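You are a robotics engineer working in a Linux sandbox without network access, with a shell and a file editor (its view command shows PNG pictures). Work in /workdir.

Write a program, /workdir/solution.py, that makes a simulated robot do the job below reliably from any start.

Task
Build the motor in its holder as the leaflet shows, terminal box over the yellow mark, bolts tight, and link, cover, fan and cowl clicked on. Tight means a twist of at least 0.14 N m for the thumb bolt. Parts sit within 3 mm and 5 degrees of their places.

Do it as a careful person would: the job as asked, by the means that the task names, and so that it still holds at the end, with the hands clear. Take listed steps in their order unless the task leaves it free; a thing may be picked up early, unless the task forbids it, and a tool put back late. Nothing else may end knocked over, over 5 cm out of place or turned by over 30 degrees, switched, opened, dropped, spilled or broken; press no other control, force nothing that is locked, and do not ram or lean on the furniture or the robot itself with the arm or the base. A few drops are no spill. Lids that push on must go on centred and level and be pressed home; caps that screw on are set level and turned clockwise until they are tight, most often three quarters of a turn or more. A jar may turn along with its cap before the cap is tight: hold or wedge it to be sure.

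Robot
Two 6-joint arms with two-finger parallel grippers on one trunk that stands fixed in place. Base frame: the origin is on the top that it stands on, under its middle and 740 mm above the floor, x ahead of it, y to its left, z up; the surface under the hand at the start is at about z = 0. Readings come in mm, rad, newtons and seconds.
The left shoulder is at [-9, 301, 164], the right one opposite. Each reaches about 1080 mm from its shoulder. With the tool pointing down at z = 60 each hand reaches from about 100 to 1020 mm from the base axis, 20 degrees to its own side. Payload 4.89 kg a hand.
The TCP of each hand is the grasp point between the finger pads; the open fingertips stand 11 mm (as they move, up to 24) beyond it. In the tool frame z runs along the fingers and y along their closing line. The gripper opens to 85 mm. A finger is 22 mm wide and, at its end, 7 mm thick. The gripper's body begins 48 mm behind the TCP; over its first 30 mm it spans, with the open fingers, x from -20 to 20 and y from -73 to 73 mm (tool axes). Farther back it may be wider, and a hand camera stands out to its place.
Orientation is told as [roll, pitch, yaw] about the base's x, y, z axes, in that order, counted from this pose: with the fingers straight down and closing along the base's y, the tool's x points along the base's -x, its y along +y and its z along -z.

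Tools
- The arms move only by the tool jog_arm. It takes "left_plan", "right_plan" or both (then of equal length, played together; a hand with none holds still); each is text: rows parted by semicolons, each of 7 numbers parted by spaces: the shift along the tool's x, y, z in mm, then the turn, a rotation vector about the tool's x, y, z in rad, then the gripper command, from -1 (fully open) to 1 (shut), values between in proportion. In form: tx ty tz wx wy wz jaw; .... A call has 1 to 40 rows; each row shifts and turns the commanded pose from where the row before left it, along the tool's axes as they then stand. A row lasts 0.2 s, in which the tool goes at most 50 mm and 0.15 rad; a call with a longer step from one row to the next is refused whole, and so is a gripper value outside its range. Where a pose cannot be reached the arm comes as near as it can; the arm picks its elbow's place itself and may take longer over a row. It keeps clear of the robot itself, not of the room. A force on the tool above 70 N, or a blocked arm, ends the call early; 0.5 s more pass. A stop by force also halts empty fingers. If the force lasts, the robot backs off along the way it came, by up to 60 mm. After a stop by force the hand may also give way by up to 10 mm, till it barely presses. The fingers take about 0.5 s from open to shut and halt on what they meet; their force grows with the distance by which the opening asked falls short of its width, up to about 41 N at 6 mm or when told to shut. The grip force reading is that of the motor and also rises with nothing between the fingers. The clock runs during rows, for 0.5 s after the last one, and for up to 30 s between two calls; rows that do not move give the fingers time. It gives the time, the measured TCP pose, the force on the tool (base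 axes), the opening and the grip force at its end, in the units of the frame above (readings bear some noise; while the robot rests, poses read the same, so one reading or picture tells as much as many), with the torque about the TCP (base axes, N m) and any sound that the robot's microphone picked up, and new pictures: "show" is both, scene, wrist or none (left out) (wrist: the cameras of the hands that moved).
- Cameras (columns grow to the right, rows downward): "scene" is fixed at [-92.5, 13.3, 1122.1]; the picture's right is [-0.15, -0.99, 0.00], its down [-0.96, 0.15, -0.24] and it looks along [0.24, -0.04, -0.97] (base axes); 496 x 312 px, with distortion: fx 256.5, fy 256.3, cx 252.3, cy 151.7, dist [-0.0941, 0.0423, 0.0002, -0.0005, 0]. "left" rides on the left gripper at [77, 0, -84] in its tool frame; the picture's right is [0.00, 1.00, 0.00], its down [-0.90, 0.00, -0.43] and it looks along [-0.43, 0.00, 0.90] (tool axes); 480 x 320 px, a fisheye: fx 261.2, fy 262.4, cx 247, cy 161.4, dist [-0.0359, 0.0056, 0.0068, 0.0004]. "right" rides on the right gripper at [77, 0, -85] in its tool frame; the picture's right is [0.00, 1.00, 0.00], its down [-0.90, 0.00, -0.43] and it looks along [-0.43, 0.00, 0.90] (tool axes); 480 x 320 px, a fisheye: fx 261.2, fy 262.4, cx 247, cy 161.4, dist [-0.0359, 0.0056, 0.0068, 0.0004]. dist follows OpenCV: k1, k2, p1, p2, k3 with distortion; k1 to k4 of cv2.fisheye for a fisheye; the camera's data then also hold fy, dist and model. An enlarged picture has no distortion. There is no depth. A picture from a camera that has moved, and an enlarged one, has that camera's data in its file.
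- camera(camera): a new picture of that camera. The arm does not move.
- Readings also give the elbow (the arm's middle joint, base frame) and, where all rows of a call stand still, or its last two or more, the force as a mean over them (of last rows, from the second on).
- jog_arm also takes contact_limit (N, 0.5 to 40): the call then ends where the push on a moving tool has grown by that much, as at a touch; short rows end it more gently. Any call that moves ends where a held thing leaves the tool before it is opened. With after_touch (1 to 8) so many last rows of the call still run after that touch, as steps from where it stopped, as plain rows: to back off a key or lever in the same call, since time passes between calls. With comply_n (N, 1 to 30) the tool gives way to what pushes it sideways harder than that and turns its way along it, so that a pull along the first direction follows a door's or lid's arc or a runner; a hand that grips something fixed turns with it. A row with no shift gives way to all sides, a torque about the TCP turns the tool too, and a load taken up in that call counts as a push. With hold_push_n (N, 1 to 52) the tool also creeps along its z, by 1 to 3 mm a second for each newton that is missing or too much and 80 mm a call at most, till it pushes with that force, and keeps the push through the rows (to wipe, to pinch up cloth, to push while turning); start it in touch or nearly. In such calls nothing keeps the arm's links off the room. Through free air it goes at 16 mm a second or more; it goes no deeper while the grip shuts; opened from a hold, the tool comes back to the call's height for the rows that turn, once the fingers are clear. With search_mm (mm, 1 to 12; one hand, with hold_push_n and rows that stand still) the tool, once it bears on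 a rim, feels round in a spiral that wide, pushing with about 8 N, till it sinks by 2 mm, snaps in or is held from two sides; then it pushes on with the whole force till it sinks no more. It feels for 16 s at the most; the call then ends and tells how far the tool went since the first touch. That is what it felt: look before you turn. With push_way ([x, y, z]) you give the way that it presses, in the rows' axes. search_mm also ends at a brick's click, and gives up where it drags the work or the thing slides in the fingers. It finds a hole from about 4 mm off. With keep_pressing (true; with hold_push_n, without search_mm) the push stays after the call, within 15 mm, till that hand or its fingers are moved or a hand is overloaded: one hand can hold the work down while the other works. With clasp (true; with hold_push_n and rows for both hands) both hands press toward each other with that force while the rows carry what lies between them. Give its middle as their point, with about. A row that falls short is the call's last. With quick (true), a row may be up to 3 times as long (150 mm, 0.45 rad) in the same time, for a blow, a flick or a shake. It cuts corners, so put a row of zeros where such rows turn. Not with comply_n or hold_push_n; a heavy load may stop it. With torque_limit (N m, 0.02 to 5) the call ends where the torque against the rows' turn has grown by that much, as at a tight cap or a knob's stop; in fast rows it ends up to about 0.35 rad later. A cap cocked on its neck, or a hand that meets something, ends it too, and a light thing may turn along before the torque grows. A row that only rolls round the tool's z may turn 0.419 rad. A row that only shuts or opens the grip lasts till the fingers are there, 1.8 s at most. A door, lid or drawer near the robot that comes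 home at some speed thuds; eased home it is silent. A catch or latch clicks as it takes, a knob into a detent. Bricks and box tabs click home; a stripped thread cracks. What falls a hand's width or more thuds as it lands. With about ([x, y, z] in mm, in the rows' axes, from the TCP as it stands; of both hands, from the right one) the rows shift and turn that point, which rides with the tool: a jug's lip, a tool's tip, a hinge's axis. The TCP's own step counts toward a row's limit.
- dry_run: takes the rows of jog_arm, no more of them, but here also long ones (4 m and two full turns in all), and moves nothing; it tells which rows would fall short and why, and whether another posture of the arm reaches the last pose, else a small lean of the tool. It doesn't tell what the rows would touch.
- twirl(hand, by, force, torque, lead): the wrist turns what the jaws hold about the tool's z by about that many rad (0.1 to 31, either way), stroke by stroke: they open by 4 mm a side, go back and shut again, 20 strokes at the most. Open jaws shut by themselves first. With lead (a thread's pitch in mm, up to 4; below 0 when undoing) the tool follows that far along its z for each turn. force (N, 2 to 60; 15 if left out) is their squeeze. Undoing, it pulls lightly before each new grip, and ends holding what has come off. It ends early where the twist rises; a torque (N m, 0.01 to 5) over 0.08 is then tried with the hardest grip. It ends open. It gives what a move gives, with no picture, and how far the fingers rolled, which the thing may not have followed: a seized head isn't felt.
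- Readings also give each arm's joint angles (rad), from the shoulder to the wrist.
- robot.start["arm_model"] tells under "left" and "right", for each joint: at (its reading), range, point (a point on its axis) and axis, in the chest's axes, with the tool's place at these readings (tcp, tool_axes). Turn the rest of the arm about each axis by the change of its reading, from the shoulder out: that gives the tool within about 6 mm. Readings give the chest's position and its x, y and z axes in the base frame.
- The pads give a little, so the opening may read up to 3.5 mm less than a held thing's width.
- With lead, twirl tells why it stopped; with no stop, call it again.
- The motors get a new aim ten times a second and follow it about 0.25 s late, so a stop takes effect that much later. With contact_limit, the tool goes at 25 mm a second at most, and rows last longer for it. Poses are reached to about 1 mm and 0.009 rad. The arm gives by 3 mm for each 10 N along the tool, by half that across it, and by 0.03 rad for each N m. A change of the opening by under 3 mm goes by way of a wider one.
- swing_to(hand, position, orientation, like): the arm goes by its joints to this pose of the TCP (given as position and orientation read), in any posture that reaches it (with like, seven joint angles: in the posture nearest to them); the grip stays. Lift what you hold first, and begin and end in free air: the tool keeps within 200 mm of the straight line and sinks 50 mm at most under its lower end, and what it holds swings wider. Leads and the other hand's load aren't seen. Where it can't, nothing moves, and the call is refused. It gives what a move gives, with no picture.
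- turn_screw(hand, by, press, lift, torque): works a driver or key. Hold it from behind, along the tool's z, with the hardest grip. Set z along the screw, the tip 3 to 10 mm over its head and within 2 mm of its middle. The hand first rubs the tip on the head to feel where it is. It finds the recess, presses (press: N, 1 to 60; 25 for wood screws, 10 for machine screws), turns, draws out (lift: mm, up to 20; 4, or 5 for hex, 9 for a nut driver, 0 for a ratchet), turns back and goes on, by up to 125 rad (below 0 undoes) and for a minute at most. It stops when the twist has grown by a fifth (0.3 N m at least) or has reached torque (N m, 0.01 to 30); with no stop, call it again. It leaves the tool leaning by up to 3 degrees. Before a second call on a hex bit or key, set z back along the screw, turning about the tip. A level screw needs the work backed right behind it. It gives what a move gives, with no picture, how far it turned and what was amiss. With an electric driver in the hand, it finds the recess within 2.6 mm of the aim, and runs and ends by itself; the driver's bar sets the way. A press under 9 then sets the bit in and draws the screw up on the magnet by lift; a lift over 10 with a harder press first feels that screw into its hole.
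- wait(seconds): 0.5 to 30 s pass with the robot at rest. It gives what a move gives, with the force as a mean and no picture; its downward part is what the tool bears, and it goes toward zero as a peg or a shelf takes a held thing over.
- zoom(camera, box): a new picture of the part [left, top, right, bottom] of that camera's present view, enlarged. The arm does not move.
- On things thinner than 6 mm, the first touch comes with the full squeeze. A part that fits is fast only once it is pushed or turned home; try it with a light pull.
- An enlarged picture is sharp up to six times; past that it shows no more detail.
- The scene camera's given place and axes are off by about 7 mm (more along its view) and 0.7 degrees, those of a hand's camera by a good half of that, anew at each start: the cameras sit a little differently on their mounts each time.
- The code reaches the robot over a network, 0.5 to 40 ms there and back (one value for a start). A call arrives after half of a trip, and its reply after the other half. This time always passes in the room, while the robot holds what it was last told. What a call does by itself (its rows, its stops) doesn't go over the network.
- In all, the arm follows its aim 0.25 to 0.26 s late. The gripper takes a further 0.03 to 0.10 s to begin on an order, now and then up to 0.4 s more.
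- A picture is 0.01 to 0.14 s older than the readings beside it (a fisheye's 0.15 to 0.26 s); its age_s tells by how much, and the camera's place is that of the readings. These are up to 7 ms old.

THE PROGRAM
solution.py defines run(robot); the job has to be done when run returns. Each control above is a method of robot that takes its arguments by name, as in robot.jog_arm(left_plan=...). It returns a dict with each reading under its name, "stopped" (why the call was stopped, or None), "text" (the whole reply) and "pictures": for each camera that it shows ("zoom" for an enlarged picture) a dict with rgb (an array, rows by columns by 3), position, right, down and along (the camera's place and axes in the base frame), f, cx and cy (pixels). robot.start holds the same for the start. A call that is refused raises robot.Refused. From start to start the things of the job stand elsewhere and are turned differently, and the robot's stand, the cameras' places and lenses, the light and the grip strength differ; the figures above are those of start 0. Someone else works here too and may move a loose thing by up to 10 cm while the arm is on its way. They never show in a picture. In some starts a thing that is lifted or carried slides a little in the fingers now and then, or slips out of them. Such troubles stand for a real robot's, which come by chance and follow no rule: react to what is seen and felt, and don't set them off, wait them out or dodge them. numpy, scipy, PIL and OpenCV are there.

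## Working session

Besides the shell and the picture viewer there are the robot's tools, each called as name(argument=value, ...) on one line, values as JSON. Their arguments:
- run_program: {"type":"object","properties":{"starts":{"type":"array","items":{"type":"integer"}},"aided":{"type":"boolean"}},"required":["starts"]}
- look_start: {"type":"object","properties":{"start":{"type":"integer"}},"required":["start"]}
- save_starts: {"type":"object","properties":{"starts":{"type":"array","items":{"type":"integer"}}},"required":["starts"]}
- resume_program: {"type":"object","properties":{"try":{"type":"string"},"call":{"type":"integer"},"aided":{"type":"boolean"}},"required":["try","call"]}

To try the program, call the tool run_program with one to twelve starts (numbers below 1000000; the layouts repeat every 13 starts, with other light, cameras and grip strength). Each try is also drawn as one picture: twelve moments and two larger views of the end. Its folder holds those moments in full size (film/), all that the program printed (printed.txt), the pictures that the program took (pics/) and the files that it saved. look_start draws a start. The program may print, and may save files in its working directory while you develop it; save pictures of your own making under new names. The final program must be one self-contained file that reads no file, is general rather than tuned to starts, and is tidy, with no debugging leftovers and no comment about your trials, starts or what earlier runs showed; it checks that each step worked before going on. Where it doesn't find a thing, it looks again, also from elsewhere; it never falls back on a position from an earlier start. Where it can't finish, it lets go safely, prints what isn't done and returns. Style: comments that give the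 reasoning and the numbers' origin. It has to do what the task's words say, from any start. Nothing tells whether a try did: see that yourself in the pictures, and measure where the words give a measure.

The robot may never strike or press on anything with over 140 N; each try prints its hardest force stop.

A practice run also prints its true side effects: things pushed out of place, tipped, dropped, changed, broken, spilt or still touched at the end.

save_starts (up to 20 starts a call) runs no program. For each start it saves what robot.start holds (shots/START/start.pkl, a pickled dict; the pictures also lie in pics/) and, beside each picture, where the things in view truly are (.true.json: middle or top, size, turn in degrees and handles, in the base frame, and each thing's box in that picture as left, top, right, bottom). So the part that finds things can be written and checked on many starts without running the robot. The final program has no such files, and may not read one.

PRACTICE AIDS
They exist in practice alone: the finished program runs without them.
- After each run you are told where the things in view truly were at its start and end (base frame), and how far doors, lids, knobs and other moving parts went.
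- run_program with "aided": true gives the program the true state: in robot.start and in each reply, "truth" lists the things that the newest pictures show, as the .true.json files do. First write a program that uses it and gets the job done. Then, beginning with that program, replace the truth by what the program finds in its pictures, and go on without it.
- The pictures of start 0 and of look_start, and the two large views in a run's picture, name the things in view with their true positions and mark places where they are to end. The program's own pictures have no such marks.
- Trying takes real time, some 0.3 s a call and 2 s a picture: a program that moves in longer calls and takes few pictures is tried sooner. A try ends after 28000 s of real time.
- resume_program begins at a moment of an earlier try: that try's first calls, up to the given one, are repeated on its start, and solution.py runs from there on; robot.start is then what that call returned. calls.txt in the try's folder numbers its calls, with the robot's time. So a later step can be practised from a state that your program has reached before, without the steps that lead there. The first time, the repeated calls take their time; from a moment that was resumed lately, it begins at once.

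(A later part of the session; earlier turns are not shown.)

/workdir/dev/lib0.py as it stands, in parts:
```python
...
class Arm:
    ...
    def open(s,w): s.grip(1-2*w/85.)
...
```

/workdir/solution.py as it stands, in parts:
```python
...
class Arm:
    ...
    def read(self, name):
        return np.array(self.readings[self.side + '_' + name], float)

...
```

```bash
cd /workdir && cat src/e_bench.py
```

```text
# ---------------------------------------------------------------------------
# The bench: where things are, and how the hands get about among them
# ---------------------------------------------------------------------------

STEP_BACK = pose(-40, 0, -30)       # a second stand for the camera: it turns what is seen by 14 degrees


class Bench:
    """The arms stand too close together to work at once: one works, the other is parked."""

    def __init__(self, robot):
        self.robot = robot
        readings = dict(robot.start)
        self.arms = [Arm(robot, side, readings) for side in ('right', 'left')]
        self.arm = None
        self.parts = leaflet_steps()
        self.holder, self.leaflet, self.racks = None, None, {}
        self.station_xs = itertools.cycle((190, 190, 230, 190, 170))
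        self.first_views, self.laid_out = {}, []        # what the first survey saw, to compare with
        self.disturbed = set()      # shapes that have fallen or been moved, and so may lie anyhow

    def things(self, without=None):
        fixtures = [(HOLDER, self.holder), (LEAFLET, self.leaflet), *self.racks.items()]
        parts = [(p.shape, p.place) for p in self.parts if p is not without]
        return [(shape, T) for shape, T in fixtures + parts if T is not None]

    def other(self, arm):
        return self.arms[arm is self.arms[0]]

    def around(self, arm):
        """The rest of the robot while this arm works."""
        other = self.other(arm)
        return np.vstack([MAST, other.balls(other.parking_way()[-1])])

    def room(self, balls, without=None, most=20.0):
        """The distance between the balls and the nearest thing, as far as it matters."""
        return min([shape.room(at, balls) for shape, at in self.things(without)
                    if (norm(balls[:, :3] - at[:3, 3]) - balls[:, 3]).min() < shape.extent + most] + [most])

    # Getting about

    def take(self, arm):
        """Make this the working arm."""
        if arm is self.arm:
            return
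        other = self.other(arm)
        if self.arm:
            self.travel(self.station(other, 0))
        else:
            for each in self.arms:      # the hands start over the leaflet, which is 265 mm high
                each.move(at_height(each.aim, 420))
        other.move(*other.parking_way())
        parked, self.arm = self.arm is not None, arm
        arm.move(*(arm.parking_way()[::-1] if parked else []), self.station(arm, 0))

    def station(self, arm, number, x=190):
        """Poses to look over the table from. The arm's own shoulder hides the table at its foot,
        so it looks at the middle (0) and at the other arm's side (1)."""
        return pose(x, arm.sign * (130 - 340 * number), 420, -arm.sign * 90 * DEG) @ DOWN

    def route(self, goal, load=None):
        """Up, across and down to the goal, no higher than need be, and by way of the open middle
        of the table if the robot is in the way. load: a part and its pose in the tool frame."""
        arm, around = self.arm, self.around(self.arm)
        hand, part = hand_balls(arm.opening if load is None else arm.width()), None
        if load:
            part, held = load
            hand = np.vstack([hand, moved_balls(held, part.balls())])
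        ends = arm.aim, goal
        vias = sorted(itertools.product((170, 240, 310), (-200, -100, 0, 100, 200)),
                      key=lambda via: sum(norm(T[:2, 3] - via) for T in ends))
        for slack, via in itertools.product((0, 15), [None] + vias):
            for z in range(100, 320, 20):
                way = [at_height(T, max(z, T[2, 3])) for T in ends]
                needed = min([20] + [arm.clearance(T, hand, around) - 2 for T in way]) - slack
                if via:
                    way[1:1] = [pose(*(via - T[:2, 3])) @ T for T in way]
                poses = way[:1] + arm.path(way[1:], 15, 0.2, way[0])
                if needed < -40 or any(arm.clearance(T, hand, around) < needed for T in poses[::2]):
                    break
                if all(self.room(arm.outer_balls(T, hand), part) > 11 for T in poses):
                    return way + [goal]
        raise Trouble('the %s arm has no free way' % arm.side)

    def can_travel(self, goal, *onward):
        try:
            return self.arm.can_go(self.route(goal) + list(onward))
        except Trouble:
            return False

    def travel(self, goal, load=None):
        self.arm.move(*self.route(goal, load), step=30 if load else 45)

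    # Looking

    def look(self, at, radius):
        """An enlarged picture of what lies within radius of a point."""
        arm, camera = self.arm, self.robot.start['pictures'][self.arm.side]
        ray = apply(inv(arm.measured() @ arm.mount), at)
        off_axis = np.arctan2(norm(ray[:2]), ray[2])        # in a fisheye, pixels go by the angle
        middle = [camera['cx'], camera['cy']] + camera['f'] * off_axis * unit(ray[:2])
        half = max(36, camera['f'] * np.arctan(radius / norm(ray)))     # smaller boxes get no sharper
        middle = np.clip(middle, half, np.shape(camera['rgb'])[1::-1] - np.array(half))
        reply = self.robot.zoom(camera=arm.side, box=[int(c) for c in np.r_[middle - half, middle + half]])
        return View(reply['pictures']['zoom'], arm.read('position'), arm.mount, arm.width())

    def stands(self, arm, at):
        """Tool poses that look down on a point, in the order of the last joint's angle. Where
        something is in the way, the hand stands to one side or higher."""
        hand, around, found = hand_balls(85), self.around(arm), []

        def free(T):
            return (all(arm.clearance(raised(T, dz), hand, around) > 18 for dz in (0, 60, 120))
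                    and self.room(arm.outer_balls(T, hand)) > 15)

        for yaw in range(0, 360, 30):
            over = pose(*at[:2], max(at[2] + 105, 130), yaw * DEG) @ DOWN
            options = (over @ pose(0, aside, -up) for up in range(0, 101, 25) for aside in (0, -55, 55))
            found += itertools.islice((T for T in options if free(T) and free(T @ STEP_BACK)), 1)
        return sorted(found, key=lambda T: arm.coordinates(T)[3])[:10]

    def look_round(self, at, radius):
        """Four pictures of a place, from different sides and by turns from near and far."""
        stands, views = self.stands(self.arm, at), []
        self.arm.opening = 85
        for i in range(4) if stands else ():
            T = stands[round(i * (len(stands) - 1) / 3)] @ (STEP_BACK if i % 2 else pose())
            if self.can_travel(T):
                self.travel(T)
                views.append(self.look(at, radius))
        if len(views) < 2:
            raise Trouble('the %s arm has no room to look' % self.arm.side)
        return views

    def overview(self, x):
        """Four (picture, middle of what it shows) that cover the table between them."""
        shots = []
        for number in (0, 1):
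            self.travel(self.station(self.arm, number, x))
            middles = [[middle_x, self.arm.aim[1, 3] - 60 * self.arm.sign, 0] for middle_x in (70, 310)]
            shots += [(self.look(middle, 200), middle) for middle in middles]
        for i, (view, _) in enumerate(shots):
            view.earlier = self.first_views.setdefault((self.arm, x, i), view)
        return shots

    def survey(self):
        """Look over the whole table with each arm in turn, now and then from somewhat different
        places, and find all that is not yet fitted."""
        x, first, shots = next(self.station_xs), self.arm or self.arms[0], []
        for arm in first, self.other(first):
            self.take(arm)
            shots += self.overview(x)
            if self.holder is None:     # it scores over 0.6, anything else about 0.3
                holders = [c for view, middle in shots[-4:] for c in candidates(view, middle, 230, HOLDER, pose())]
                self.holder = max(holders + [(0.4, None)], key=lambda c: c[0])[1]
            if self.holder is not None and arm.mount is MOUNT:
                self.calibrate()
                for view, _ in shots[-4:]:
                    view.mount = arm.mount
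        if first.mount is MOUNT:
            raise Trouble('the holder was not in view')
        if self.leaflet is None:
            self.find_leaflet([view for view, _ in shots])
        loose = [p for p in self.parts if p.play is None]
        self.assign(loose, {shape: self.sightings(part, shots, 230, shape in self.disturbed)
                            for shape, part in {p.shape: p for p in loose}.items()})
        self.laid_out = self.laid_out or [(p.shape, p.place) for p in loose if p.place is not None]

    def find_leaflet(self, views):
        """The leaflet leans back behind the holder and faces it. Half of its edges are met where it
        really stands; the hands have to keep off it, and its drawings must not pass for parts."""
        views = [view for view in views if view.inside(view.project(apply(self.holder, [0, 210, 0])), 40)][:4]
        guesses = [self.holder @ pose(x, y, 4, yaw * DEG, roll=55 * DEG)
                   for x in range(-150, 151, 50) for y in range(130, 281, 50) for yaw in range(-24, 25, 3)]
        if views:
            T, share = locate(views, LEAFLET, guesses, 28, [15, 15, 0, 0, 0, 0.03])
            self.leaflet = T if share > 0.3 else None

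    def sightings(self, part, shots, radius, disturbed):
        """The (score, pose)s at which the part may be in these pictures, the best first. Neither the
        leaflet nor the mast may pass for it. One that fell is likelier where the table has changed."""
        found = []
        for (view, middle), rest in itertools.product(shots, part.rests(disturbed)):
            for score, T in candidates(view, middle, radius, part.shape, rest):
                at = apply(T, part.shape.middle)
                if self.leaflet is not None and LEAFLET.hides(self.leaflet, [at], view)[0]:
                    continue
                if gap(ball_chain(at, view.camera[:3, 3], 0, 40), MAST) > 0:
                    found.append((score * (1 + 1.5 * disturbed * self.novelty(part.shape, T, view)), T))
        return sorted(found, key=lambda match: -match[0])

    def novelty(self, shape, T, view):
        """The share of the thing at T that lies where the first picture from the same station was
        different, and not because another part has come or gone there."""
        if view.earlier is None:
            return 0.0
        points = apply(T, np.vstack([*shape.paints.values(), np.outer(np.linspace(0.3, 1.7, 8), shape.middle)]))
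        pixels = [(v, v.project(points)) for v in (view, view.earlier)]
        now, then = (tone(v.colours(uv) * 128 / v.brightness) for v, uv in pixels)
        changed = (norm(now - then) > 12) & view.earlier.inside(pixels[1][1])       # bare table stays within 6
        for other, at in self.laid_out + [(p.shape, p.place) for p in self.parts if p.play is not None]:
            changed &= ~other.hides(at, points, view)
        return changed.mean()

    def unclaimed(self, part, T):
        """True if no other thing is known to be where the part's axis would be at T, but a rack
        that it may stand in."""
        axis = moved_balls(T, ball_chain(0.5 * part.shape.middle, 1.5 * part.shape.middle, 0.5, 4))
        return all(shape in self.racks and tilt_of(T) < 20 * DEG or shape.room(at, axis) > 0
                   for shape, at in self.things(part))

    def assign(self, loose, found):
        """Each part takes its best match that is not claimed. Those that may lie anyhow choose
        last, and so do the plainest shapes. A match counts half for each time it has misled."""
        order = [STATOR, DRIVE_SHIELD, BEARING, SLEEVE, LINK, BOLT, COWL, REAR_SHIELD, FAN, COVER, ROTOR]
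        for part in loose:
            part.place = None
        for part in sorted(loose, key=lambda p: (p.shape in self.disturbed, order.index(p.shape))):
            matches = sorted(found[part.shape], key=lambda match: -match[0] / 2 ** part.misled(match[1]))
            if part.shape is ROTOR and BLOCK in self.racks and not part.dead_ends:      # grey on grey, it hardly shows
                matches = [(0.6, pose(*self.racks[BLOCK][:2, 3], part.floor))] + matches
            lift = 8 * (part.shape in self.disturbed)       # it may lie on the holder's base or the plate
            matches = [(score, T) for score, T in matches if score > 0.1 and self.unclaimed(part, raised(T, lift))]
            part.leads = []
            for _, T in matches:
                if len(part.leads) < 3 and all(norm(apply(T - L, part.shape.middle)) > 50 for L in part.leads):
                    part.leads.append(T)
            if matches:
                score, part.place = matches[0]
                if score > 0.25 and part.shape not in self.disturbed:
                    part.leads = []
            self.infer_racks()

    def infer_racks(self):
        """Each rack lies under the two parts that stand at its ends."""
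        for shape, ends, span in (BLOCK, (BOLT, BOLT), 112), (PLATE, (BEARING, SLEEVE), 104):
            for a, b in itertools.product(*([T[:2, 3] for s, T in self.things() if s is end] for end in ends)):
                if abs(norm(b - a) - span) < 15:
                    self.racks.setdefault(shape, pose(*(a + b) / 2, 0, np.arctan2(*(b - a)[::-1])))

    def calibrate(self):
        """The camera sits up to 5 mm off its given place, and the fits forgive about 1 mm. Seen
        from several sides the holder must stand in one place: that gives mount and holder."""
        seen = []
        for view in self.look_round(apply(self.holder, [0, -4, 25]), 90):
            guesses = [self.holder @ pose(yaw=yaw * DEG, z=z) for yaw in range(-8, 9, 2) for z in (-3, 3)]
            T, share = locate([view], HOLDER, guesses, 18, [20, 20, 20, 0.1, 0.1, 0.2])
            if share > 0.4:
                seen.append((view, *HOLDER.drawn(view, T, ())))
        if len(seen) < 3:
            raise Trouble('the holder was not made out from close by')

        def misfit(x):
            errors = [x[:6] / [3, 3, 3, 0.007, 0.007, 0.007]]       # the mounts' stated scatter
            for view, uv, normal, shows in seen:
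                view.mount = MOUNT @ nudge(x[:6])
                drawn = HOLDER.drawn(view, self.holder @ pose(x[6], x[7], 0, x[8]))[0]
                errors.append(((drawn - uv) * normal).sum(1)[shows] / 3)
            return np.concatenate(errors)

        x = least_squares(misfit, np.zeros(9), x_scale='jac').x
        self.arm.mount, self.holder = MOUNT @ nudge(x[:6]), self.holder @ pose(x[6], x[7], 0, x[8])
```

```bash
cd /workdir && sed -n 1,300p src/f_job.py
```

```text
# ---------------------------------------------------------------------------
# The job
# ---------------------------------------------------------------------------

# One way to handle a part. grip: the tool's pose in the part's frame; target: where the part is
# put; drop: how far above the target it is let go; purpose: one of the four below.
Handling = collections.namedtuple('Handling', 'arm turn width grip target drop purpose cost')
FIT, TURN_OVER, STAND, LAY = 'fit it', 'turn it over', 'stand it on the table', 'lay it down as it lay'


def cheapest_first(ways):
    return sorted(ways, key=lambda way: way.cost)


def tip_corners(width):
    """The corners of the fingertips in the tool frame, opened to go round this width."""
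    return [[x, y * (width / 2 + 12), tip_reach(width)] for x in (-11, 11) for y in (-1, 1)]


class Job(Bench):

    def __init__(self, robot):
        super().__init__(robot)
        self.held = None        # the pose of the part in the hand, in the tool frame
        self.tight = False

    def seat(self, part):
        """Where the part has to go: its ideal seat, moved along with its host where they meet."""
        ideal = self.holder @ part.seat
        if part.host is None:
            return ideal
        mouth = part.host.play @ raised(ideal, part.entry)
        return pose(*mouth[:2, 3], ideal[2, 3], yaw_of(mouth))

    def off_seat(self, part, T):
        """How far the part at T is from its seat: sideways, upward, and its turn from the nearest
        of the ways round that look alike."""
        seat, period = self.seat(part), part.shape.period * DEG
        offset = apply(T - seat, part.shape.middle)
        return norm(offset[:2]), offset[2], period and wrap(yaw_of(T) - yaw_of(seat), period)

    def in_seat(self, part, T):
        """True if it is in or over its seat, however well."""
        aside, high, _ = self.off_seat(part, T)
        return aside < 4 and high > -6

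    def is_home(self, part, T):
        """Within the task's 3 mm and 5 degrees by a margin; the bolts need the ears within 2 degrees."""
        aside, high, turn = self.off_seat(part, T)
        return aside < 2.5 and abs(high) < 1.5 and tilt_of(T) < 2.5 * DEG and abs(turn) < 1.7 * DEG

    def open_catches(self):
        """How many of the fitted parts are not clicked on: a catch snaps as it takes and pops as it lets go."""
        heard = ''.join(arm.heard for arm in self.arms)
        return sum(p.click for p in self.parts if p.play is not None) - heard.count('snap') + heard.count('pop')

    # Choosing a grip

    def awkwardness(self, arm, part, T, width):
        """A cost for having the open hand at T, and for the way down to it."""
        hand, around = hand_balls(width + 12), self.around(arm)
        clearance = min(arm.clearance(raised(T, dz), hand, around) for dz in (0, 50, 100))
        if clearance < -5:
            return np.inf
        balls = arm.outer_balls(T, hand)
        room = self.room(np.vstack([balls + [0, 0, dz, 0] for dz in (0, 15, 30, 50, 75)]), part)
        if room < -2:
            return np.inf
        return max(35 - clearance, 0) ** 2 / 8 + 4 * max(15 - room, 0) + 1000 * (room < 1)

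    def handlings(self, part, place, grips, targets, purpose):
        """The ways to bring the part from a place to one of the targets with one of the grips."""
        costs, ways = {}, []

        def cost_at(arm, T, width):
            key = arm, width, fingerprint(T)
            if key not in costs:
                costs[key] = self.awkwardness(arm, part, T, width)
            return costs[key]

        for (tool, width, turn, cost), arm in itertools.product(grips, self.arms):
            cost += {STAND: 150, LAY: 400}.get(purpose, 0)
            cost += 25 * (arm is not self.arm) + 30 * part.tried.count((arm, turn))
            pick = place @ tool
            if any(way.cost < cost - 120 for way in ways) or abs(pick[2, 1]) > 0.3 or pick[2, 2] > -0.6:
                continue
            pick = raised(pick, max(1.5 - apply(pick, tip_corners(width))[:, 2].min(), 0))      # clear of the table
            grip, cost = inv(place) @ pick, cost + cost_at(arm, pick, width)
            drop = max(part.drop + part.top.tips - apply(grip, tip_corners(width))[:, 2].min(), 0)
            for target in targets if cost < np.inf else ():
                to_put = cost_at(arm, raised(target, drop * (purpose == FIT) + 5) @ grip, width)
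                if to_put < 1000 and apply(target @ grip, tip_corners(width))[:, 2].min() > -1:
                    turning = np.abs(np.diff([arm.coordinates(T)[3] for T in (arm.aim, pick, target @ grip)]))
                    ways.append(Handling(arm, turn, width, grip, target, drop, purpose, cost + to_put + turning.sum()))
        return cheapest_first(ways)

    def free_spots(self, part):
        """The roomiest place of the table on either side of the holder, each at eight yaws."""
        robot = np.vstack([self.around(arm) for arm in self.arms])

        def roominess(T):
            point = np.array([[*T[:2, 3], 10, 0]])
            return min(self.room(point, part, 70), gap(point, robot) - 50)

        spots = [max((self.holder @ pose(side * x, y) for x in range(110, 260, 20) for y in range(60, -140, -20)),
                     key=roominess) for side in (-1, 1)]
        return [T @ pose(yaw=yaw * DEG) for T in spots for yaw in range(0, 360, 45)]

    def detours(self, part):
        """Handlings that stand the part on a free spot, or lay it there with room for a proper grip.
        To stand up what lies on its side, the hand has to lean by 45 degrees."""
        spots = self.free_spots(part)
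        rest = part.shape.resting(pose(*-part.place[:3, 3]) @ part.place)
        beds = [T @ rest for T in spots if self.room(moved_balls(T @ rest, part.balls()), part) > 5]
        grips = list(part.proper_grips((45, -45) if abs(rest[2, 2]) < 0.5 else (0,)))
        next_ways = [way for T in beds for way in self.handlings(part, T, grips, [T], LAY)[:1]]
        beds = [way.target for way in cheapest_first(next_ways)[:6]] or beds
        ways = self.handlings(part, part.place, part.rough_grips(), beds, LAY)
        if part.shape.height < 50 and not part.overturned():
            ways += self.handlings(part, part.place, part.proper_grips(), spots, STAND)
        return ways

    def options(self, part):
        """The handlings, the best first. A part that is hard to get at, or lies so that no grip suits
        its seat, takes a detour. An overturned one has only to be picked up."""
        if part.overturned():
            ways = self.handlings(part, part.place, part.proper_grips(), [part.place], TURN_OVER)
        else:
            seats = [self.seat(part) @ pose(yaw=spin * DEG) for spin in range(0, 360, part.shape.period or 30)]
            ways = self.handlings(part, part.place, part.proper_grips(), seats, FIT)
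        yield from (way for way in ways if way.cost < 200)
        yield from cheapest_first(ways + self.detours(part))

    def can_reach(self, part, T, way):
        self.take(way.arm)
        way.arm.opening = way.width + 12
        above = self.above(part, T, way)
        return self.can_travel(above, *way.arm.path([T @ way.grip], 6, start=above))

    def choose(self, part):
        """The best handling that dry_run agrees to."""
        barred = set()
        for way in self.options(part):
            ends = {(way.arm, fingerprint(T @ way.grip)): T for T in (part.place, way.target)}
            if barred.isdisjoint(ends):
                barred.update(key for key, T in ends.items() if not self.can_reach(part, T, way))
            if barred.isdisjoint(ends):
                part.tried.append((way.arm, way.turn))
                return way
        self.lose(part)     # it, or what seems to be in the way, may have been misjudged
        raise Trouble('neither hand can get at it')

    def above(self, part, T, way):
        """The tool over the part at T, with a good view of it past the fingers."""
        tool = at_height(T @ way.grip, max(part.shape.top(T) + 45, 72))
        while self.room(moved_balls(tool, hand_balls(way.width + 12))) < 14:
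            tool = raised(tool, 10)
        return tool

    # Seeing a part

    def look_at(self, part, T, reach):
        shape = part.shape
        return self.look(apply(T, [0, 0, 0.65 * shape.height]), max(shape.radius, 0.45 * shape.height) + reach + 4)

    def match(self, views, part, guesses, reach, shift, lift, tilt=0.0, turn=0.0):
        """The part's pose in close pictures, and the share of its edges met: 0.5 to 0.95 for a true
        match, under 0.2 where there is nothing. The last four arguments tell how far the pose may
        change in each way."""
        upright_and_round = not part.shape.period and tilt_of(guesses[0]) < 20 * DEG
        spread = [shift, shift, lift, tilt, tilt, 0 if upright_and_round else turn]
        return locate(views, part.shape, guesses, reach, spread, self.things(part))

    def identify(self, part, views, lead):
        """The part's pose in close pictures of the lead's surroundings, and the share of its edges met."""
        shape, others, steepest = part.shape, self.things(part), max(map(tilt_of, part.rests(True))) + 25 * DEG

        def trust(T):       # the few edges of a mostly hidden pose are easily met by chance
            showing = np.median([shape.showing(view, T, others) for view in views])
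            return 1 if self.in_seat(part, T) else min(showing / 0.7, 1)

        def fit(guesses, reach):        # what comes within 2.5 mm of the table rests on it
            T, share = self.match(views, part, guesses, reach, reach, reach, 0.15, 0.15)
            if -8 < shape.bottom(T) < 2.5:
                T, share = self.match(views, part, [raised(T, -shape.bottom(T))], 2, 2, 0, 0.05, 0.05)
            return T, share * trust(T)

        def possible(T):
            return (tilt_of(T) < steepest and shape.bottom(T) > -3 and shape.painted(views, T) > 0.25
                    and (self.unclaimed(part, raised(T, 4)) or self.in_seat(part, T)))

        def weigh(T):       # fitted to each picture alone, since they disagree by some tenths of a mm
            fits = [self.match([view], part, [T], 1, 1, 0.5, 0.02, 0.02) for view in views]
            evidence = sum(shape.evidence(view, at, others) for view, (at, _) in zip(views, fits))
            return evidence * shape.painted(views, T), T, np.median([share for _, share in fits]) * trust(T)

        # What lies on something looks like a part on the table farther along the line of sight.
        groups = [shape.turnings(lead, 8)]
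        for view in views[::2]:
            for _, T in self.sightings(part, [(view, apply(lead, shape.middle))], 100, True)[:5]:
                ray = view.camera[:3, 3] - apply(T, shape.middle)
                groups.append([pose(*ray * z / ray[2]) @ T for z in range(0, 90, 17)])
        fits = [(T, share) for T, share in (fit(guesses, 12) for guesses in groups) if possible(T)]
        if not fits:
            return None, 0
        # That tells where it is. How it lies is told by weighing all the ways against each other.
        best = max(fits, key=lambda found: found[1])[0]
        spot = pose(*apply(best, shape.middle)[:2], shape.bottom(best))
        groups = [[T] for T in shape.lookalikes(best)] + [shape.turnings(spot @ T, 10) for T in part.rests(True)[1:]]
        poses = [best] + [fit(guesses, 3)[0] for guesses in groups]
        poses = [T for T in poses if tilt_of(T) < steepest and shape.bottom(T) > -3]
        evidence, best, share = max(map(weigh, poses), key=lambda found: found[0])
        for angle in 20, 10, 10, 5:     # a middling match may be leaning on something
            if 0.3 < share < 0.8:
                tilted = weigh(fit(shape.tiltings(best, angle), 3)[0])
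                if tilted[0] > 1.1 * evidence:
                    evidence, best, share = tilted
        return best, share

    def inspect(self, part, lead):
        """The part's pose near the lead, however it lies and on whatever, or None. One picture
        cannot tell that, so it is looked at from four sides; twice, if it was at their border."""
        shape = part.shape
        for _ in range(2):
            at = apply(lead, shape.middle)
            self.take(max(self.arms, key=lambda arm: len(self.stands(arm, at)) * (1.6 if arm is self.arm else 1)))
            lead, share = self.identify(part, self.look_round(at, max(shape.radius, shape.height / 2) + 50), lead)
            if share < 0.25 or norm(apply(lead, shape.middle) - at) < 35:
                break
        return lead if share > (0.37 if shape is ROTOR else 0.5) else None      # bare steel mirrors the table

    def search(self, part):
        """Follow the leads to a part; if there are none, look over the whole table for some.
        That does not show a part that has fallen onto the motor, so its seat is the last lead."""
        if not part.leads:
            self.survey()
            if part.shape in self.disturbed:
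                part.leads.append(self.seat(part))
        while part.leads:
            lead, part.place = part.leads.pop(0), None
            part.place = self.inspect(part, lead)
            if part.place is None:
                part.dead_ends.append(apply(lead, part.shape.middle))
            else:
                part.leads = []
        if part.place is None:
            raise Trouble('it was not found')

    def lose(self, part, *leads):
        part.place, part.play, part.leads = None, None, list(leads)
        self.disturbed.add(part.shape)

    def sight_loose(self, part):
        """Find out exactly where the part is, from just above it."""
        view = self.look_at(part, part.place, 14)
        guesses = part.shape.turnings(part.place, 6) if tilt_of(part.place) < 3 * DEG else [part.place]
        T, share = self.match([view], part, guesses, 14, 10, 0, turn=0.2)
        if share < 0.4:
            part.dead_ends.append(apply(part.place, part.shape.middle))
            self.lose(part)
            raise Trouble('it is not where it was seen')
        part.place = T

    def sight_slid(self, part, held, before):
        """The part's pose in the tool frame now, given a picture of it held as it was picked up.
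        Both pictures get the same fit, so its errors cancel. Mostly a part slides up or down, or
        rolls between the pads. One camera tells other moves less well, so they have to fit better."""
        now, width = self.look_at(part, self.arm.measured() @ held, 8), self.arm.width()
        pads = now.tool @ pose(z=tip_reach(width) - 8)
        turns = range(-6, 7, 3) if part.shape.period and width > 50 else [0]

        def fit(shift, pitches, handicap):
            freedom = shift, 4, 0.03 * any(pitches), 0.08 * any(turns)
            T, first = self.match([before], part, [before.tool @ held], 1, *freedom)
            unmoved = now.tool @ inv(before.tool) @ T
            guesses = [raised(pads @ pose(pitch=pitch * DEG) @ inv(pads) @ unmoved, dz) @ pose(yaw=turn * DEG)
                       for pitch in pitches for turn in turns for dz in range(-10, 7, 2)]
            T, share = self.match([now], part, guesses, 1 + 2 * shift, *freedom)
            shown, due = (part.shape.drawn(now, at, ())[2].sum() for at in (T, unmoved))
            share *= shown / max(shown, due, 1)     # a pose must not win by hiding edges
            return first - share + handicap, inv(now.tool) @ T @ inv(unmoved) @ now.tool @ held

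        # Light and background alone change the share by up to 0.15. If nothing fits, it has not moved.
        answers = fit(0.3, [0], 0), fit(width / 20, range(-12, 13, 3), 0.17), (0.45, held)
        return min(answers, key=lambda answer: answer[0])[1]

    def sight_fitted(self, part):
        """True if the part that was let go in its seat shows there. One picture tells height poorly,
        so that is taken as it was felt. Only a ring, which was dropped, is checked for it: its four
        circles tell it to 0.5 mm."""
        view = self.look_at(part, part.place, 8)
        if part.drop:
            T, share = self.match([view], part, [raised(part.place, dz) for dz in (0, 3, 6, 10)], 6, 3, 3, 0.1)
        else:
            T, share = self.match([view], part, part.shape.turnings(part.place, 3), 3, 2, 0, 0.02, 0.03)
        home = share > 0.5 and self.is_home(part, T)
        if home:
            part.place = T
        return home
```

```bash
cd /workdir && sed -n 300,600p src/f_job.py
```

```text
    # Handling a part

    def check_hold(self, way):
        if not self.arm.holds(way.width):
            raise Trouble('it is not in the fingers (%.1f mm)' % self.arm.width())

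    def pick(self, part, way):
        """Grip the part and lift it off its pin or out of its hole. Gives a picture of it as gripped."""
        arm, T = self.arm, part.place @ way.grip
        self.held = inv(way.grip)
        arm.settle(at_height(T, arm.aim[2, 3] - 5))
        if arm.lower(T[2, 3], step=3) and arm.aim[2, 3] > T[2, 3] + 4:
            raise Trouble('the fingers met something')
        too_low = (T - arm.measured())[2, 3]
        if too_low > 1:     # the fingertips would land before the part does
            arm.move(raised(arm.aim, too_low))
        arm.set_opening(0)
        self.check_hold(way)
        part.dead_ends = []
        # The fingers centre the part and turn it square; along their faces it stays where it was.
        self.held[[0, 2], 3] = (inv(arm.measured()) @ part.place)[[0, 2], 3]
        view = self.look_at(part, part.place, 8)
        arm.move(raised(arm.aim, 40), step=12)
        self.check_hold(way)
        return view

    def insert(self, part, way, picture):
        """Bring the held part to its seat. It is in when it has sunk far enough and has clicked
        or, if it has no catch, has not sunk beside its hole."""
        arm, picked, force = self.arm, self.held, 18 if part.click else 8       # the catches take at 6 to 12 N

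        def is_in():
            aside, high, _ = self.off_seat(part, arm.measured() @ self.held)
            if part.click:
                return self.open_catches() < 0 and high < way.drop + 8
            return aside < 7 and high < way.drop + 2.5

        def hover():
            self.travel(raised(way.target, part.entry + 18) @ inv(self.held), (part, self.held))
            self.check_hold(way)
            self.held = self.sight_slid(part, picked, picture)

        hover()
        for _ in range(3):
            home = way.target @ inv(self.held)
            arm.settle(raised(home, part.entry + 4))
            arm.lower(home[2, 3] - 4)
            self.check_hold(way)
            arm.press(force)
            if not is_in():
                arm.feel_in(force + 2)
            if is_in():
                return
            arm.move(at_height(arm.aim, home[2, 3] + part.entry + 18), step=6)
            hover()
        raise Jam('it would not go in')

    def hand_over(self, part, way):
        """Right an overturned part: this hand swings inward until it points up, over the middle of
        the table, and the other takes the part from above. Gives the handling that sets it down."""
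        giver, taker, held = self.arm, self.other(self.arm), self.held
        meeting, aside = giver.polar(-56 * DEG, 420, 480), taker.polar(-50 * DEG, 250, 580)
        swing = [meeting @ pose(pitch=angle * DEG) for angle in range(0, 205, 6)]
        swing = swing[:np.argmin([tilt_of(T @ held) for T in swing]) + 1]
        # The hands grip across each other; their 22 mm wide fingers pass only on a wider part.
        width = part.top.widths.get((way.turn + 90) % 360, way.width)
        tips = part.top.tips if way.width > 23 else part.under.tips + 1
        grips = [pose(0, 0, tips + tip_reach(width), (way.turn + turn) * DEG) @ DOWN for turn in (-90, 90)]
        grip = min(grips, key=lambda grip: abs(taker.posture(swing[-1] @ held @ grip)['twist']))
        self.travel(meeting, (part, held))
        taker.opening = width + 14
        taker.move(*taker.parking_way()[::-1], aside)
        try:
            if giver.follow(swing + swing[-1:]):
                raise Trouble('the hand could not turn it over')
            T = giver.measured() @ held @ grip
            taker.move(at_height(T, aside[2, 3]))
            taker.settle(raised(T, 25))
            taker.lower(T[2, 3], step=3)
            taker.set_opening(0)
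            if not taker.holds(width):
                taker.set_opening(width + 14)
                raise Trouble('the other hand missed it')
            giver.set_opening(way.width + 14)
        finally:
            taker.move(at_height(taker.aim, aside[2, 3]), aside, step=30)
            giver.follow(swing[np.argmax([T[:3, 2] @ giver.aim[:3, 2] for T in swing])::-1])
            self.arm, idle = (giver, taker) if taker.opening else (taker, giver)
            idle.opening = 85
            idle.move(*idle.parking_way())
        self.held = inv(grip)
        target = min(self.free_spots(part), key=lambda T: self.awkwardness(taker, part, T @ grip, width))
        return Handling(taker, None, width, grip, target, 0, STAND, 0)

    def set_down(self, part, place):
        arm, T = self.arm, place @ inv(self.held)
        self.travel(raised(T, 50), (part, self.held))
        arm.settle(raised(T, 36))
        arm.lower(T[2, 3] - 4)
        if arm.aim[2, 3] > T[2, 3] + 5:     # it has missed its pin or its hole in a rack
            arm.feel_in(10)
        part.place = place

    def put_back(self, part, origin):
        try:
            self.set_down(part, origin)
        except Trouble:     # it is better set down on the spot than dropped
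            self.arm.lower(0)
        part.leads = [self.arm.measured() @ self.held]

    def let_go(self, width):
        """Open a little, and rise until there is room to open wide."""
        arm, swept = self.arm, np.vstack([hand_balls(opening) for opening in range(10, 86, 15)])
        arm.set_opening(width + 10)
        T = raised(arm.aim, 30)
        while self.room(moved_balls(T, swept)) < 14:
            T = raised(T, 5)
        arm.move(T, step=20)
        arm.set_opening(85)

    def carry(self, part, way):
        """Pick the part up and put it where the handling says. If that fails while it is held, it
        is put back. If it fell, it will be looked for where it was picked and under the hand."""
        origin = part.place
        try:
            picture = self.pick(part, way)
            if way.purpose == TURN_OVER:
                way = self.hand_over(part, way)
                origin = way.target
            if way.purpose == FIT:
                self.insert(part, way, picture)
                part.place = way.target
            else:
                self.set_down(part, way.target)
                if way.purpose == LAY:      # it may roll or tip
                    part.leads = [way.target]
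        except Trouble:
            below = self.arm.aim @ self.held
            below = way.target if self.in_seat(part, below) else at_height(below, 0)
            self.lose(part, *[below][:int(norm((below - origin)[:2, 3]) > 50)], origin)
            if self.arm.holds(way.width):
                self.put_back(part, origin)
            raise
        finally:
            self.let_go(way.width)

    def tamp(self, part):
        """Press a ring down with the fingertips, on both sides of the shaft. True if they get down
        to where its top should be, and no farther."""
        arm = self.arm
        arm.opening = 13
        T = pose(*apply(part.place, [0, 0, part.shape.height + tip_reach(13)]), yaw_of(arm.aim @ DOWN)) @ DOWN
        arm.settle(at_height(T, arm.aim[2, 3] + 10))
        arm.lower(T[2, 3] - 4)
        arm.press(10)
        high = (arm.aim - T)[2, 3]
        self.let_go(3)
        return -3 < high < 1

    def attempt(self, part):
        """One go at a part. True once it is fitted."""
        if part.place is None or part.leads:
            self.search(part)
        if self.is_home(part, part.place) and not part.click:
            return True
        if part.drop and self.in_seat(part, part.place):        # a ring there needs only tamping
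            part.place = self.seat(part)
        else:
            way, expected = self.choose(part), part.place
            self.travel(self.above(part, part.place, way))
            self.sight_loose(part)
            turned = norm(as_vector(inv(expected) @ part.place)[3:]) > 15 * DEG
            if turned or not self.can_reach(part, part.place, way):
                return False        # it lies otherwise than the grip was chosen for
            self.carry(part, way)
            if not self.in_seat(part, part.place):
                return False
        if not (self.sight_fitted(part) or part.click or part.drop and self.tamp(part)):
            self.lose(part, part.place)
            raise Trouble('it does not sit right')
        return True

    # The bolts

    def over_bolt(self, bolt):
        """Bring the open fingers round the bolt's head, in the middle of the widest turn that the
        hand has room for there, and give that turn. Their tips stay over the rear shield's rim."""
        arm, hand, around = self.arm, hand_balls(30), self.around(self.arm)
        x, y, top = apply(bolt.place, [0, 0, BOLT.height])
        poses = [pose(x, y, top - 7 + tip_reach(20), yaw * DEG) @ DOWN for yaw in range(0, 360, 10)]
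        poses.sort(key=lambda T: arm.coordinates(T)[3])
        runs = itertools.groupby(poses, key=lambda T: arm.clearance(T, hand, around) > 15)
        free = max((list(run) for clear, run in runs if clear), key=len, default=[])
        if len(free) < 12:
            raise Trouble('the %s hand has no room to turn it' % arm.side)
        T = free[len(free) // 2]
        arm.opening = 32
        self.travel(raised(T, 30))
        arm.settle(raised(T, 12))
        if arm.lower(T[2, 3], step=3) and arm.aim[2, 3] > T[2, 3] + 2:
            raise Trouble('the fingers met something')
        return (len(free) - 2) * 10 * DEG

    def run_down(self, bolt):
        """Give the bolt 3.5 of its 4 turns (1 mm each) in long strokes with a light grip."""
        arm, total = self.arm, 3.5 * 2 * np.pi
        strokes = int(np.ceil(total / self.over_bolt(bolt)))
        sweep = total / strokes

        def roll(angle, sink=0.0, **options):
            n = int(np.ceil(abs(angle) / 0.4))
            return arm.follow([arm.aim @ pose(0, 0, sink * i / n, angle * i / n) for i in range(1, n + 1)], **options)

        for stroke in range(strokes):
            roll(-sweep if stroke else -sweep / 2)
            arm.set_opening(15.5)
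            stop = roll(sweep, sweep / (2 * np.pi), torque_limit=0.2)
            arm.set_opening(29)
            if stop:
                break
        self.let_go(20)
        bolt.place = raised(bolt.place, -3.5)

    def tighten(self, bolt):
        """Turn the bolt until it takes 0.2 N m: the 0.14 asked for, and twice the reading's noise
        on top. Gives how far it still turned."""
        arm = self.arm
        self.over_bolt(bolt)
        reply = arm.call('twirl', hand=arm.side, by=9, force=15, torque=0.2, lead=1.0)
        arm.aim = arm.measured()
        self.let_go(20)
        if 'torque asked for' not in (reply['stopped'] or ''):
            raise Trouble('the %s is not tight yet' % bolt.name)
        return float(reply['fingers rolled'])

    def fasten(self, bolts):
        """One bolt done up alone levers the rear shield out of its seat, so both are run down first.
        Then they are tightened in turn until one of them no longer gives."""
        high, other_is_tight = list(bolts), False
        for bolt in bolts * 6:
            try:
                while high:
                    self.run_down(high.pop())
                self.tight = abs(self.tighten(bolt)) < 0.3 and other_is_tight
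                other_is_tight = True
            except Trouble as trouble:
                print(trouble)
                other_is_tight = False
            if self.tight:
                return
        raise Trouble('the bolts do not get tight')

    # The whole of it

    def advance(self, part):
        """Have a go at a part. If it jams on the part fitted just before, or a catch has come open,
        the earlier part is seen to first."""
        part.goes += 1
        if part.goes > 10:
            raise Trouble('the %s could not be fitted' % part.name)
        try:
            if self.attempt(part):
                spin = yaw_of(part.place) - yaw_of(self.seat(part)) - self.off_seat(part, part.place)[2]
                part.play = part.place @ inv(self.holder @ part.seat @ pose(yaw=spin))
                print('%s: fitted' % part.name)
        except (Trouble, self.robot.Refused) as trouble:
            print('%s: %s' % (part.name, trouble))
            if isinstance(trouble, Jam) and part.host is self.parts[self.parts.index(part) - 1]:
                self.lose(part.host, part.host.place)
        if self.open_catches() > 0:
            last = [p for p in self.parts if p.click and p.play is not None][-1]
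            self.lose(last, last.place)

    def build(self):
        bolts = [p for p in self.parts if p.shape is BOLT]
        while loose := [p for p in self.parts if p.play is None]:
            if not self.tight and bolts[-1] not in loose:
                self.fasten(bolts)
                print('bolts: tight')
            self.advance(loose[0])

    def stand_clear(self):
        if self.arm:
            self.arm.follow(self.arm.path([at_height(self.arm.aim, max(self.arm.aim[2, 3], 300))]))


def run(robot):
    job = Job(robot)
    try:
        job.build()
        print('The motor is built.')
    except (Trouble, robot.Refused) as trouble:
        missing = [p.name for p in job.parts if p.play is None] + ['tightening the bolts'] * (not job.tight)
        print('Stopped: %s. Not done: %s.' % (trouble, ', '.join(missing)))
    job.stand_clear()
```

```bash
cd /workdir && cat dev/hooks.py dev/dbg.py; cat tools/ed.py; cat tools/brief.sh tools/seg.sh; cat tools/mock.py
```

```text
# ---- development only: log every fit ----
_locate=locate
_fits=None
_quiet=[]
nm=lambda s:[k for k,v in globals().items() if v is s][0]
_idf=Job.identify
_ids=[]
def _id(s,part,views,lead):
    _quiet.append(1);t=_time.process_time()
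    try: T,share=_idf(s,part,views,lead)
    finally: _quiet.pop()
    _ids.append(dict(kind='inspect',part=s.parts.index(part),ns=[v.n for v in views],lead=lead,T=T,share=share,mounts={a.side:a.mount for a in s.arms},holder=s.holder,leaflet=s.leaflet,racks={nm(k):P for k,P in s.racks.items()},places=[p.place for p in s.parts],plays=[p.play for p in s.parts]))
    _pickle.dump(_ids,open('ids.pkl','wb'))
    print('  IDENT %d #%d'%(len(_ids)-1,views[0].n),part.name,'share %.2f'%share,T is not None and (apply(T,part.shape.middle).round(1),round(tilt_of(T)/DEG),T[:2,2].round(1)),'cpu %.0f'%(_time.process_time()-t))
    return T,share
Job.identify=_id
def locate(views,shape,guesses,reach,spread,others=()):
    global _fits
    t=_time.process_time()
    T,share=_locate(views,shape,guesses,reach,spread,others)
    if _quiet: return T,share
    f=_sys._getframe(1);job=f.f_locals['self'];part=f.f_locals.get('part');g=f.f_back if part else f
    why=g.f_code.co_name if g.f_code.co_name[0]!='<' and g.f_code.co_name!='fit' else g.f_back.f_code.co_name
    _fits=_fits or open('fits.pkl','wb')
    _pickle.dump(dict(n=views[0].n,ns=[v.n for v in views],why=why,part=part and part.name,shape=nm(shape),guesses=guesses,reach=reach,spread=spread,others=[(nm(s),P) for s,P in others],T=T,share=share,mount=views[0].mount,holder=job.holder),_fits);_fits.flush()
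    print('  FIT #%d'%views[0].n,why,nm(shape),'share %.2f'%share,'mid',apply(T,shape.middle).round(1),'tilt %.1f yaw %.0f'%(tilt_of(T)/DEG,yaw_of(T)/DEG),'d',apply(T-guesses[0],shape.middle).round(1),'cpu %.1f'%(_time.process_time()-t))
    return T,share
_look=Bench.look
def _l(s,*a):
    v=_look(s,*a);v.n=s.robot.n;return v
Bench.look=_l
_cal=Bench.calibrate
def _c(s):
    _cal(s);print('  CAL',s.arm.side,as_vector(inv(MOUNT)@s.arm.mount)*[1,1,1,57.3,57.3,57.3],s.holder[:2,3],yaw_of(s.holder)/DEG)
Bench.calibrate=_c
_as=Bench.assign
def _a(s,loose,found):
    _as(s,loose,found);print('  ASSIGN',' '.join('%s%s%s'%(p.name.split()[-1],None if p.place is None else apply(p.place,p.shape.middle).round().astype(int).tolist(),'?'*len(p.leads)) for p in loose).replace(', ',','))
Bench.assign=_a
_in=Job.inspect
def _i(s,part,lead):
    T=_in(s,part,lead);tr=[(t['centre'],t['tilt']) for t in s.robot.truth if part.name.split()[-1] in t['name'].split()[-1] and (t['name']==part.name or 'shield' not in t['name'])]
    print('  INSPECT',part.name,'lead',apply(lead,part.shape.middle).round(),'->',T is not None and (apply(T,part.shape.middle).round(1).tolist(),round(tilt_of(T)/DEG)),'true',tr);return T
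Job.inspect=_i
_ch=Job.choose
def _c2(s,part):
    t=_time.process_time();w=_ch(s,part);g=w.grip
    print('  CHOOSE',part.name,s.arm.side,w.turn,{FIT:'',STAND:'STAND',LAY:'LAY w%.0f'%w.width,TURN_OVER:'OVER'}[w.purpose],'lean %.0f'%(tilt_of(part.place@g@DOWN)/DEG),'drop %.1f'%w.drop,'cost %.0f %.0f'%(s.awkwardness(s.arm,part,part.place@g,w.width),s.awkwardness(s.arm,part,raised(w.target,w.drop+5)@g,w.width)),'cpu %.1f'%(_time.process_time()-t));return w
Job.choose=_c2

# ---- development only ----
import sys as _sys, pickle as _pickle, time as _time
class _Rec:
    def __init__(s,robot):
        s._r=robot;s.start=robot.start;s.Refused=robot.Refused;s.n=0;s.f=open('log.pkl','wb');s.truth={}
        s._t(robot.start)
    def _t(s,r):
        if 'truth' in r: s.truth=r['truth']
    def __getattr__(s,name):
        def f(**k):
            r=getattr(s._r,name)(**k);s.n+=1;s._t(r)
            q=dict(r)
            if q.get('pictures'):
                q['pictures']={c:dict(p,rgb=cv2.imencode('.png',np.asarray(p['rgb'],np.uint8))[1]) for c,p in q['pictures'].items()}
            _pickle.dump((s.n,name,k,q),s.f);s.f.flush()
            side=k.get('hand') or ('left' if 'left_plan' in k else 'right')
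            if side+'_position' in r:
                ex=' | '.join(l[:150] for l in r['text'].split('\n') if not l.startswith(('left_','right_','chest','clock','pictures','left joints','right joints','force stops')))
                print('   #%d %.0fs %s %s'%(s.n,r['clock'],name[:5],side[0]),r[side+'_position'],r[side+'_orientation'],'F',r.get(side+'_mean force',r[side+'_force']),'T',r[side+'_ft_torque'],'w',r[side+'_grip_width'],r[side+'_gripper_force'],{a:b for a,b in k.items() if 'plan' not in a} or '',ex)
            else: print('   #%d %s'%(s.n,name),k if name!='dry_run' else r['text'][:150])
            return r
        return f
_run=run
def run(robot):
    real=_sys.stdout
    _sys.stdout=open("out.txt","w",buffering=1)
    np.set_printoptions(precision=2,suppress=True,linewidth=200)
    t=_time.time()
    try: _run(_Rec(robot))
    finally:
        print('real time %.0f cpu %.0f'%(_time.time()-t,_time.process_time()))
        _sys.stdout=real
        print(''.join([l for l in open('out.txt') if not l.startswith(' ')][-6:])[-700:])

def sub(p,*pairs):
    p='/workdir/src/'+p if '/' not in p else p
    s=open(p).read()
    for a,b in zip(pairs[::2],pairs[1::2]):
        assert s.count(a)==1,(p,a,s.count(a))
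        s=s.replace(a,b)
    open(p,'w').write(s)
def between(p,a,b,new):
    p='/workdir/src/'+p if '/' not in p else p
    s=open(p).read();i=s.index(a);j=s.index(b,i) if b else len(s)
    open(p,'w').write(s[:i]+new+s[j:])
# brief.sh RUN [starts]
r=$(printf %03d $1); shift
for d in $( [ $# -gt 0 ] && for s in "$@"; do echo runs/${r}_start$s; done || ls -d runs/${r}_start*); do echo "== ${d#*start}"; grep -v -E '^   #|FIT|CAL|ASSIGN|IDENT|: fitted|bolts: tight|is built|real time|let go for practice' $d/out.txt | grep -v -E 'CHOOSE [a-z ]+ (left|right) [0-9]+  lean (0|12) ' | sed -E 's/; the commanded pose.*//; s/ cpu [0-9.]+$//; s/  +/ /g; s/\.0\b//g; s/, /,/g' | cut -c1-170; done
# seg.sh RUN START pattern before after
grep -B$4 -A$5 -m1 -- "$3" runs/$(printf %03d $1)_start$2/out.txt | sed -E 's/head pan, tilt: \[[^]]*\]//; s/ T \[[^]]*\]//; s/jog_a //; s/, /,/g; s/\.0\b//g; s/ +/ /g' | cut -c1-${6:-190}
exec(open('/workdir/tools/common.py').read())
HOLD={s:max(out['holder'],key=lambda c:c[0])[1] for s,out,th,_ in pickle.load(open('/workdir/tmp/det.pkl','rb'))}
TH={s:th for s,out,th,_ in pickle.load(open('/workdir/tmp/det.pkl','rb'))}
HOLD[1]=pose(198.25,20.1,0,-1.569);TH[1]=truth0(1)+[dict(name='fan cowl',centre=[183,-325,12],foot_top_z=[0,25],yaw=0)]
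class Fake:
    Refused=ValueError
    def __init__(s,l):
        s.start=pickle.load(open(f'/workdir/shots/{l}/start.pkl','rb'));s.rows=0;s.lf=(999,0)
        s.T={a:Arm(s,a,s.start).measured() for a in('left','right')};s.w={'left':85,'right':85};s.wd={}
    def rep(s):
        r=dict(stopped=None,text='',heard='snap' if 1 else '')
        for a,T in s.T.items():
            r[a+'_position']=T[:3,3];r[a+'_orientation']=Rotation.from_matrix((T@DOWN)[:3,:3]).as_euler('xyz');r[a+'_grip_width']=s.w[a]
        return r
    def jog_arm(s,**k):
        a='left' if 'left_plan' in k else 'right'
        for row in k[a+'_plan'].split(';'):
            v=np.array(row.split(),float);assert norm(v[:3])<=50 and (norm(v[3:6])<=.15 or norm(v[3:5])<1e-4 and abs(v[5])<.419),v
            s.T[a]=s.T[a]@nudge(v[:6]);s.w[a]=max((1-v[6])*42.5,s.wd.get(a,0));s.rows+=1
            if s.J.leaflet is not None:
                A=Arm(s,a,s.start);P=A.posture(s.T[a]);s.lf=min(s.lf,(LEAFLET.room(s.J.leaflet,A.outer_balls(s.T[a],hand_balls(s.w[a]))),round(s.T[a][2,3])))
            assert s.T[a][2,2]>0 or abs(Arm(s,a,s.start).posture(s.T[a])['twist'])<172*DEG
        return s.rep()
    def twirl(s,**k):return dict(s.rep(),stopped='the twist at the wrist rose to the torque asked for',**{'fingers rolled':0.1})
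    def dry_run(s,**k):
        assert len(list(k.values())[0].split(';'))<=40
        return dict(text='ok')
class MJ(Job):
    def survey(s):
        th=list(TH[s.l]);s.holder=s.W@HOLD[s.l]
        for p in s.parts:
            t=[t for t in th if KIND.get(t['name']) is p.shape][0];th=[u for u in th if u['name']!=t['name'] or norm(np.subtract(u['centre'],t['centre']))>5];p.place=s.W@tpose(t)
            if not p.shape.period:p.place=pose(*p.place[:3,3])
        s.leaflet=([tpose(t)@pose(0,-94,4,roll=55*DEG) for t in truth0(s.l) if t['name']=='leaflet']+[s.holder@pose(-106,178,4,3*DEG,roll=55*DEG)])[0]
        s.infer_racks();assert len(s.racks)==2
        for arm in s.arms:
            s.take(arm)
            for n in (0,1):s.travel(s.station(arm,n))
            s.log.append(str(len(s.look_round(apply(s.holder,[0,-4,25]),90)))+'/%d'%len(s.stands(arm,apply(s.holder,[0,-4,25]))))
    def look(s,*a):return None
    def sight_loose(s,p):pass
    def inspect(s,p,lead):return lead
    def sight_slid(s,p,h,b):return h
    def sight_fitted(s,p):return True
    def attempt(s,p):
        if s.holder is None:s.survey()
        if REST and not p.tried:
            r=p.rests(True);k=min(REST,len(r)-1) if REST>0 else -1
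            xy=p.place[:2,3] if not p.floor else s.free_spots(p)[0][:2,3] if p.drop else s.racks[BLOCK][:2,3]+[-70,0]
            p.place=pose(*xy,0,np.random.rand()*7)@r[k]
        return Job.attempt(s,p)
    def hand_over(s,p,w):
        s.robot.wd[s.other(s.arm).side]=p.top.widths.get((w.turn+90)%360,w.width);return Job.hand_over(s,p,w)
    def choose(s,part):
        w=Job.choose(s,part);g=w.grip;s.robot.wd[s.arm.side]=w.width
        s.log.append('%s%s%s%s:%.0f/%.0f'%(part.name.split()[-1][:3],s.arm.side[0].upper(),{FIT:'',STAND:'*',LAY:'~',TURN_OVER:'@'}[w.purpose],'^%.0f'%(tilt_of(g@DOWN)/DEG) if tilt_of(g@DOWN)>.01 else '',s.awkwardness(s.arm,part,part.place@g,w.width),s.awkwardness(s.arm,part,raised(w.target,w.drop+5)@g,w.width)));return w
REST=int(os.environ.get('REST',0))
if __name__=='__main__':
  for l in map(int,sys.argv[1:]) if sys.argv[1:] else range(13):
    t=time.process_time();R=Fake(l);J=R.J=MJ(R);J.l=l;J.log=[];J.W=np.eye(4)
    import io,contextlib
    o=io.StringIO()
    try:
        with contextlib.redirect_stdout(o):J.build()
    except Trouble as e: J.log.append('TROUBLE '+str(e))
    print(l,'rows',R.rows,'leaf %.0f@%d'%R.lf,'cpu %.0f'%(time.process_time()-t),' '.join(J.log),[x for x in o.getvalue().split('\n') if x and 'fitted' not in x and 'tight' not in x])
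```

```bash
cd /workdir && python - <<'E'
s=open('src/a_head.py').read()
if not s.startswith('"""'):
    s='''"""Build the electric motor in its holder, step by step as the leaflet shows.

The hand cameras find the kit by fitting the edges of each part's known shape to enlarged
pictures. For each part a grip is chosen that suits both where it lies and its seat; it is carried
over, lowered until it touches, pressed home, and then checked by its height, by sight and, if it
has a catch, by its click. A part that has been moved or has slipped is searched for, righted if
need be, and fitted again. The thumb bolts are tightened in turn to a measured torque.
"""

'''+s
    open('src/a_head.py','w').write(s)
E
cat src/*.py > solution.py && python -c "import ast;ast.parse(open('solution.py').read())" && wc solution.py
```

```text
 1789 11937 90693 solution.py
```

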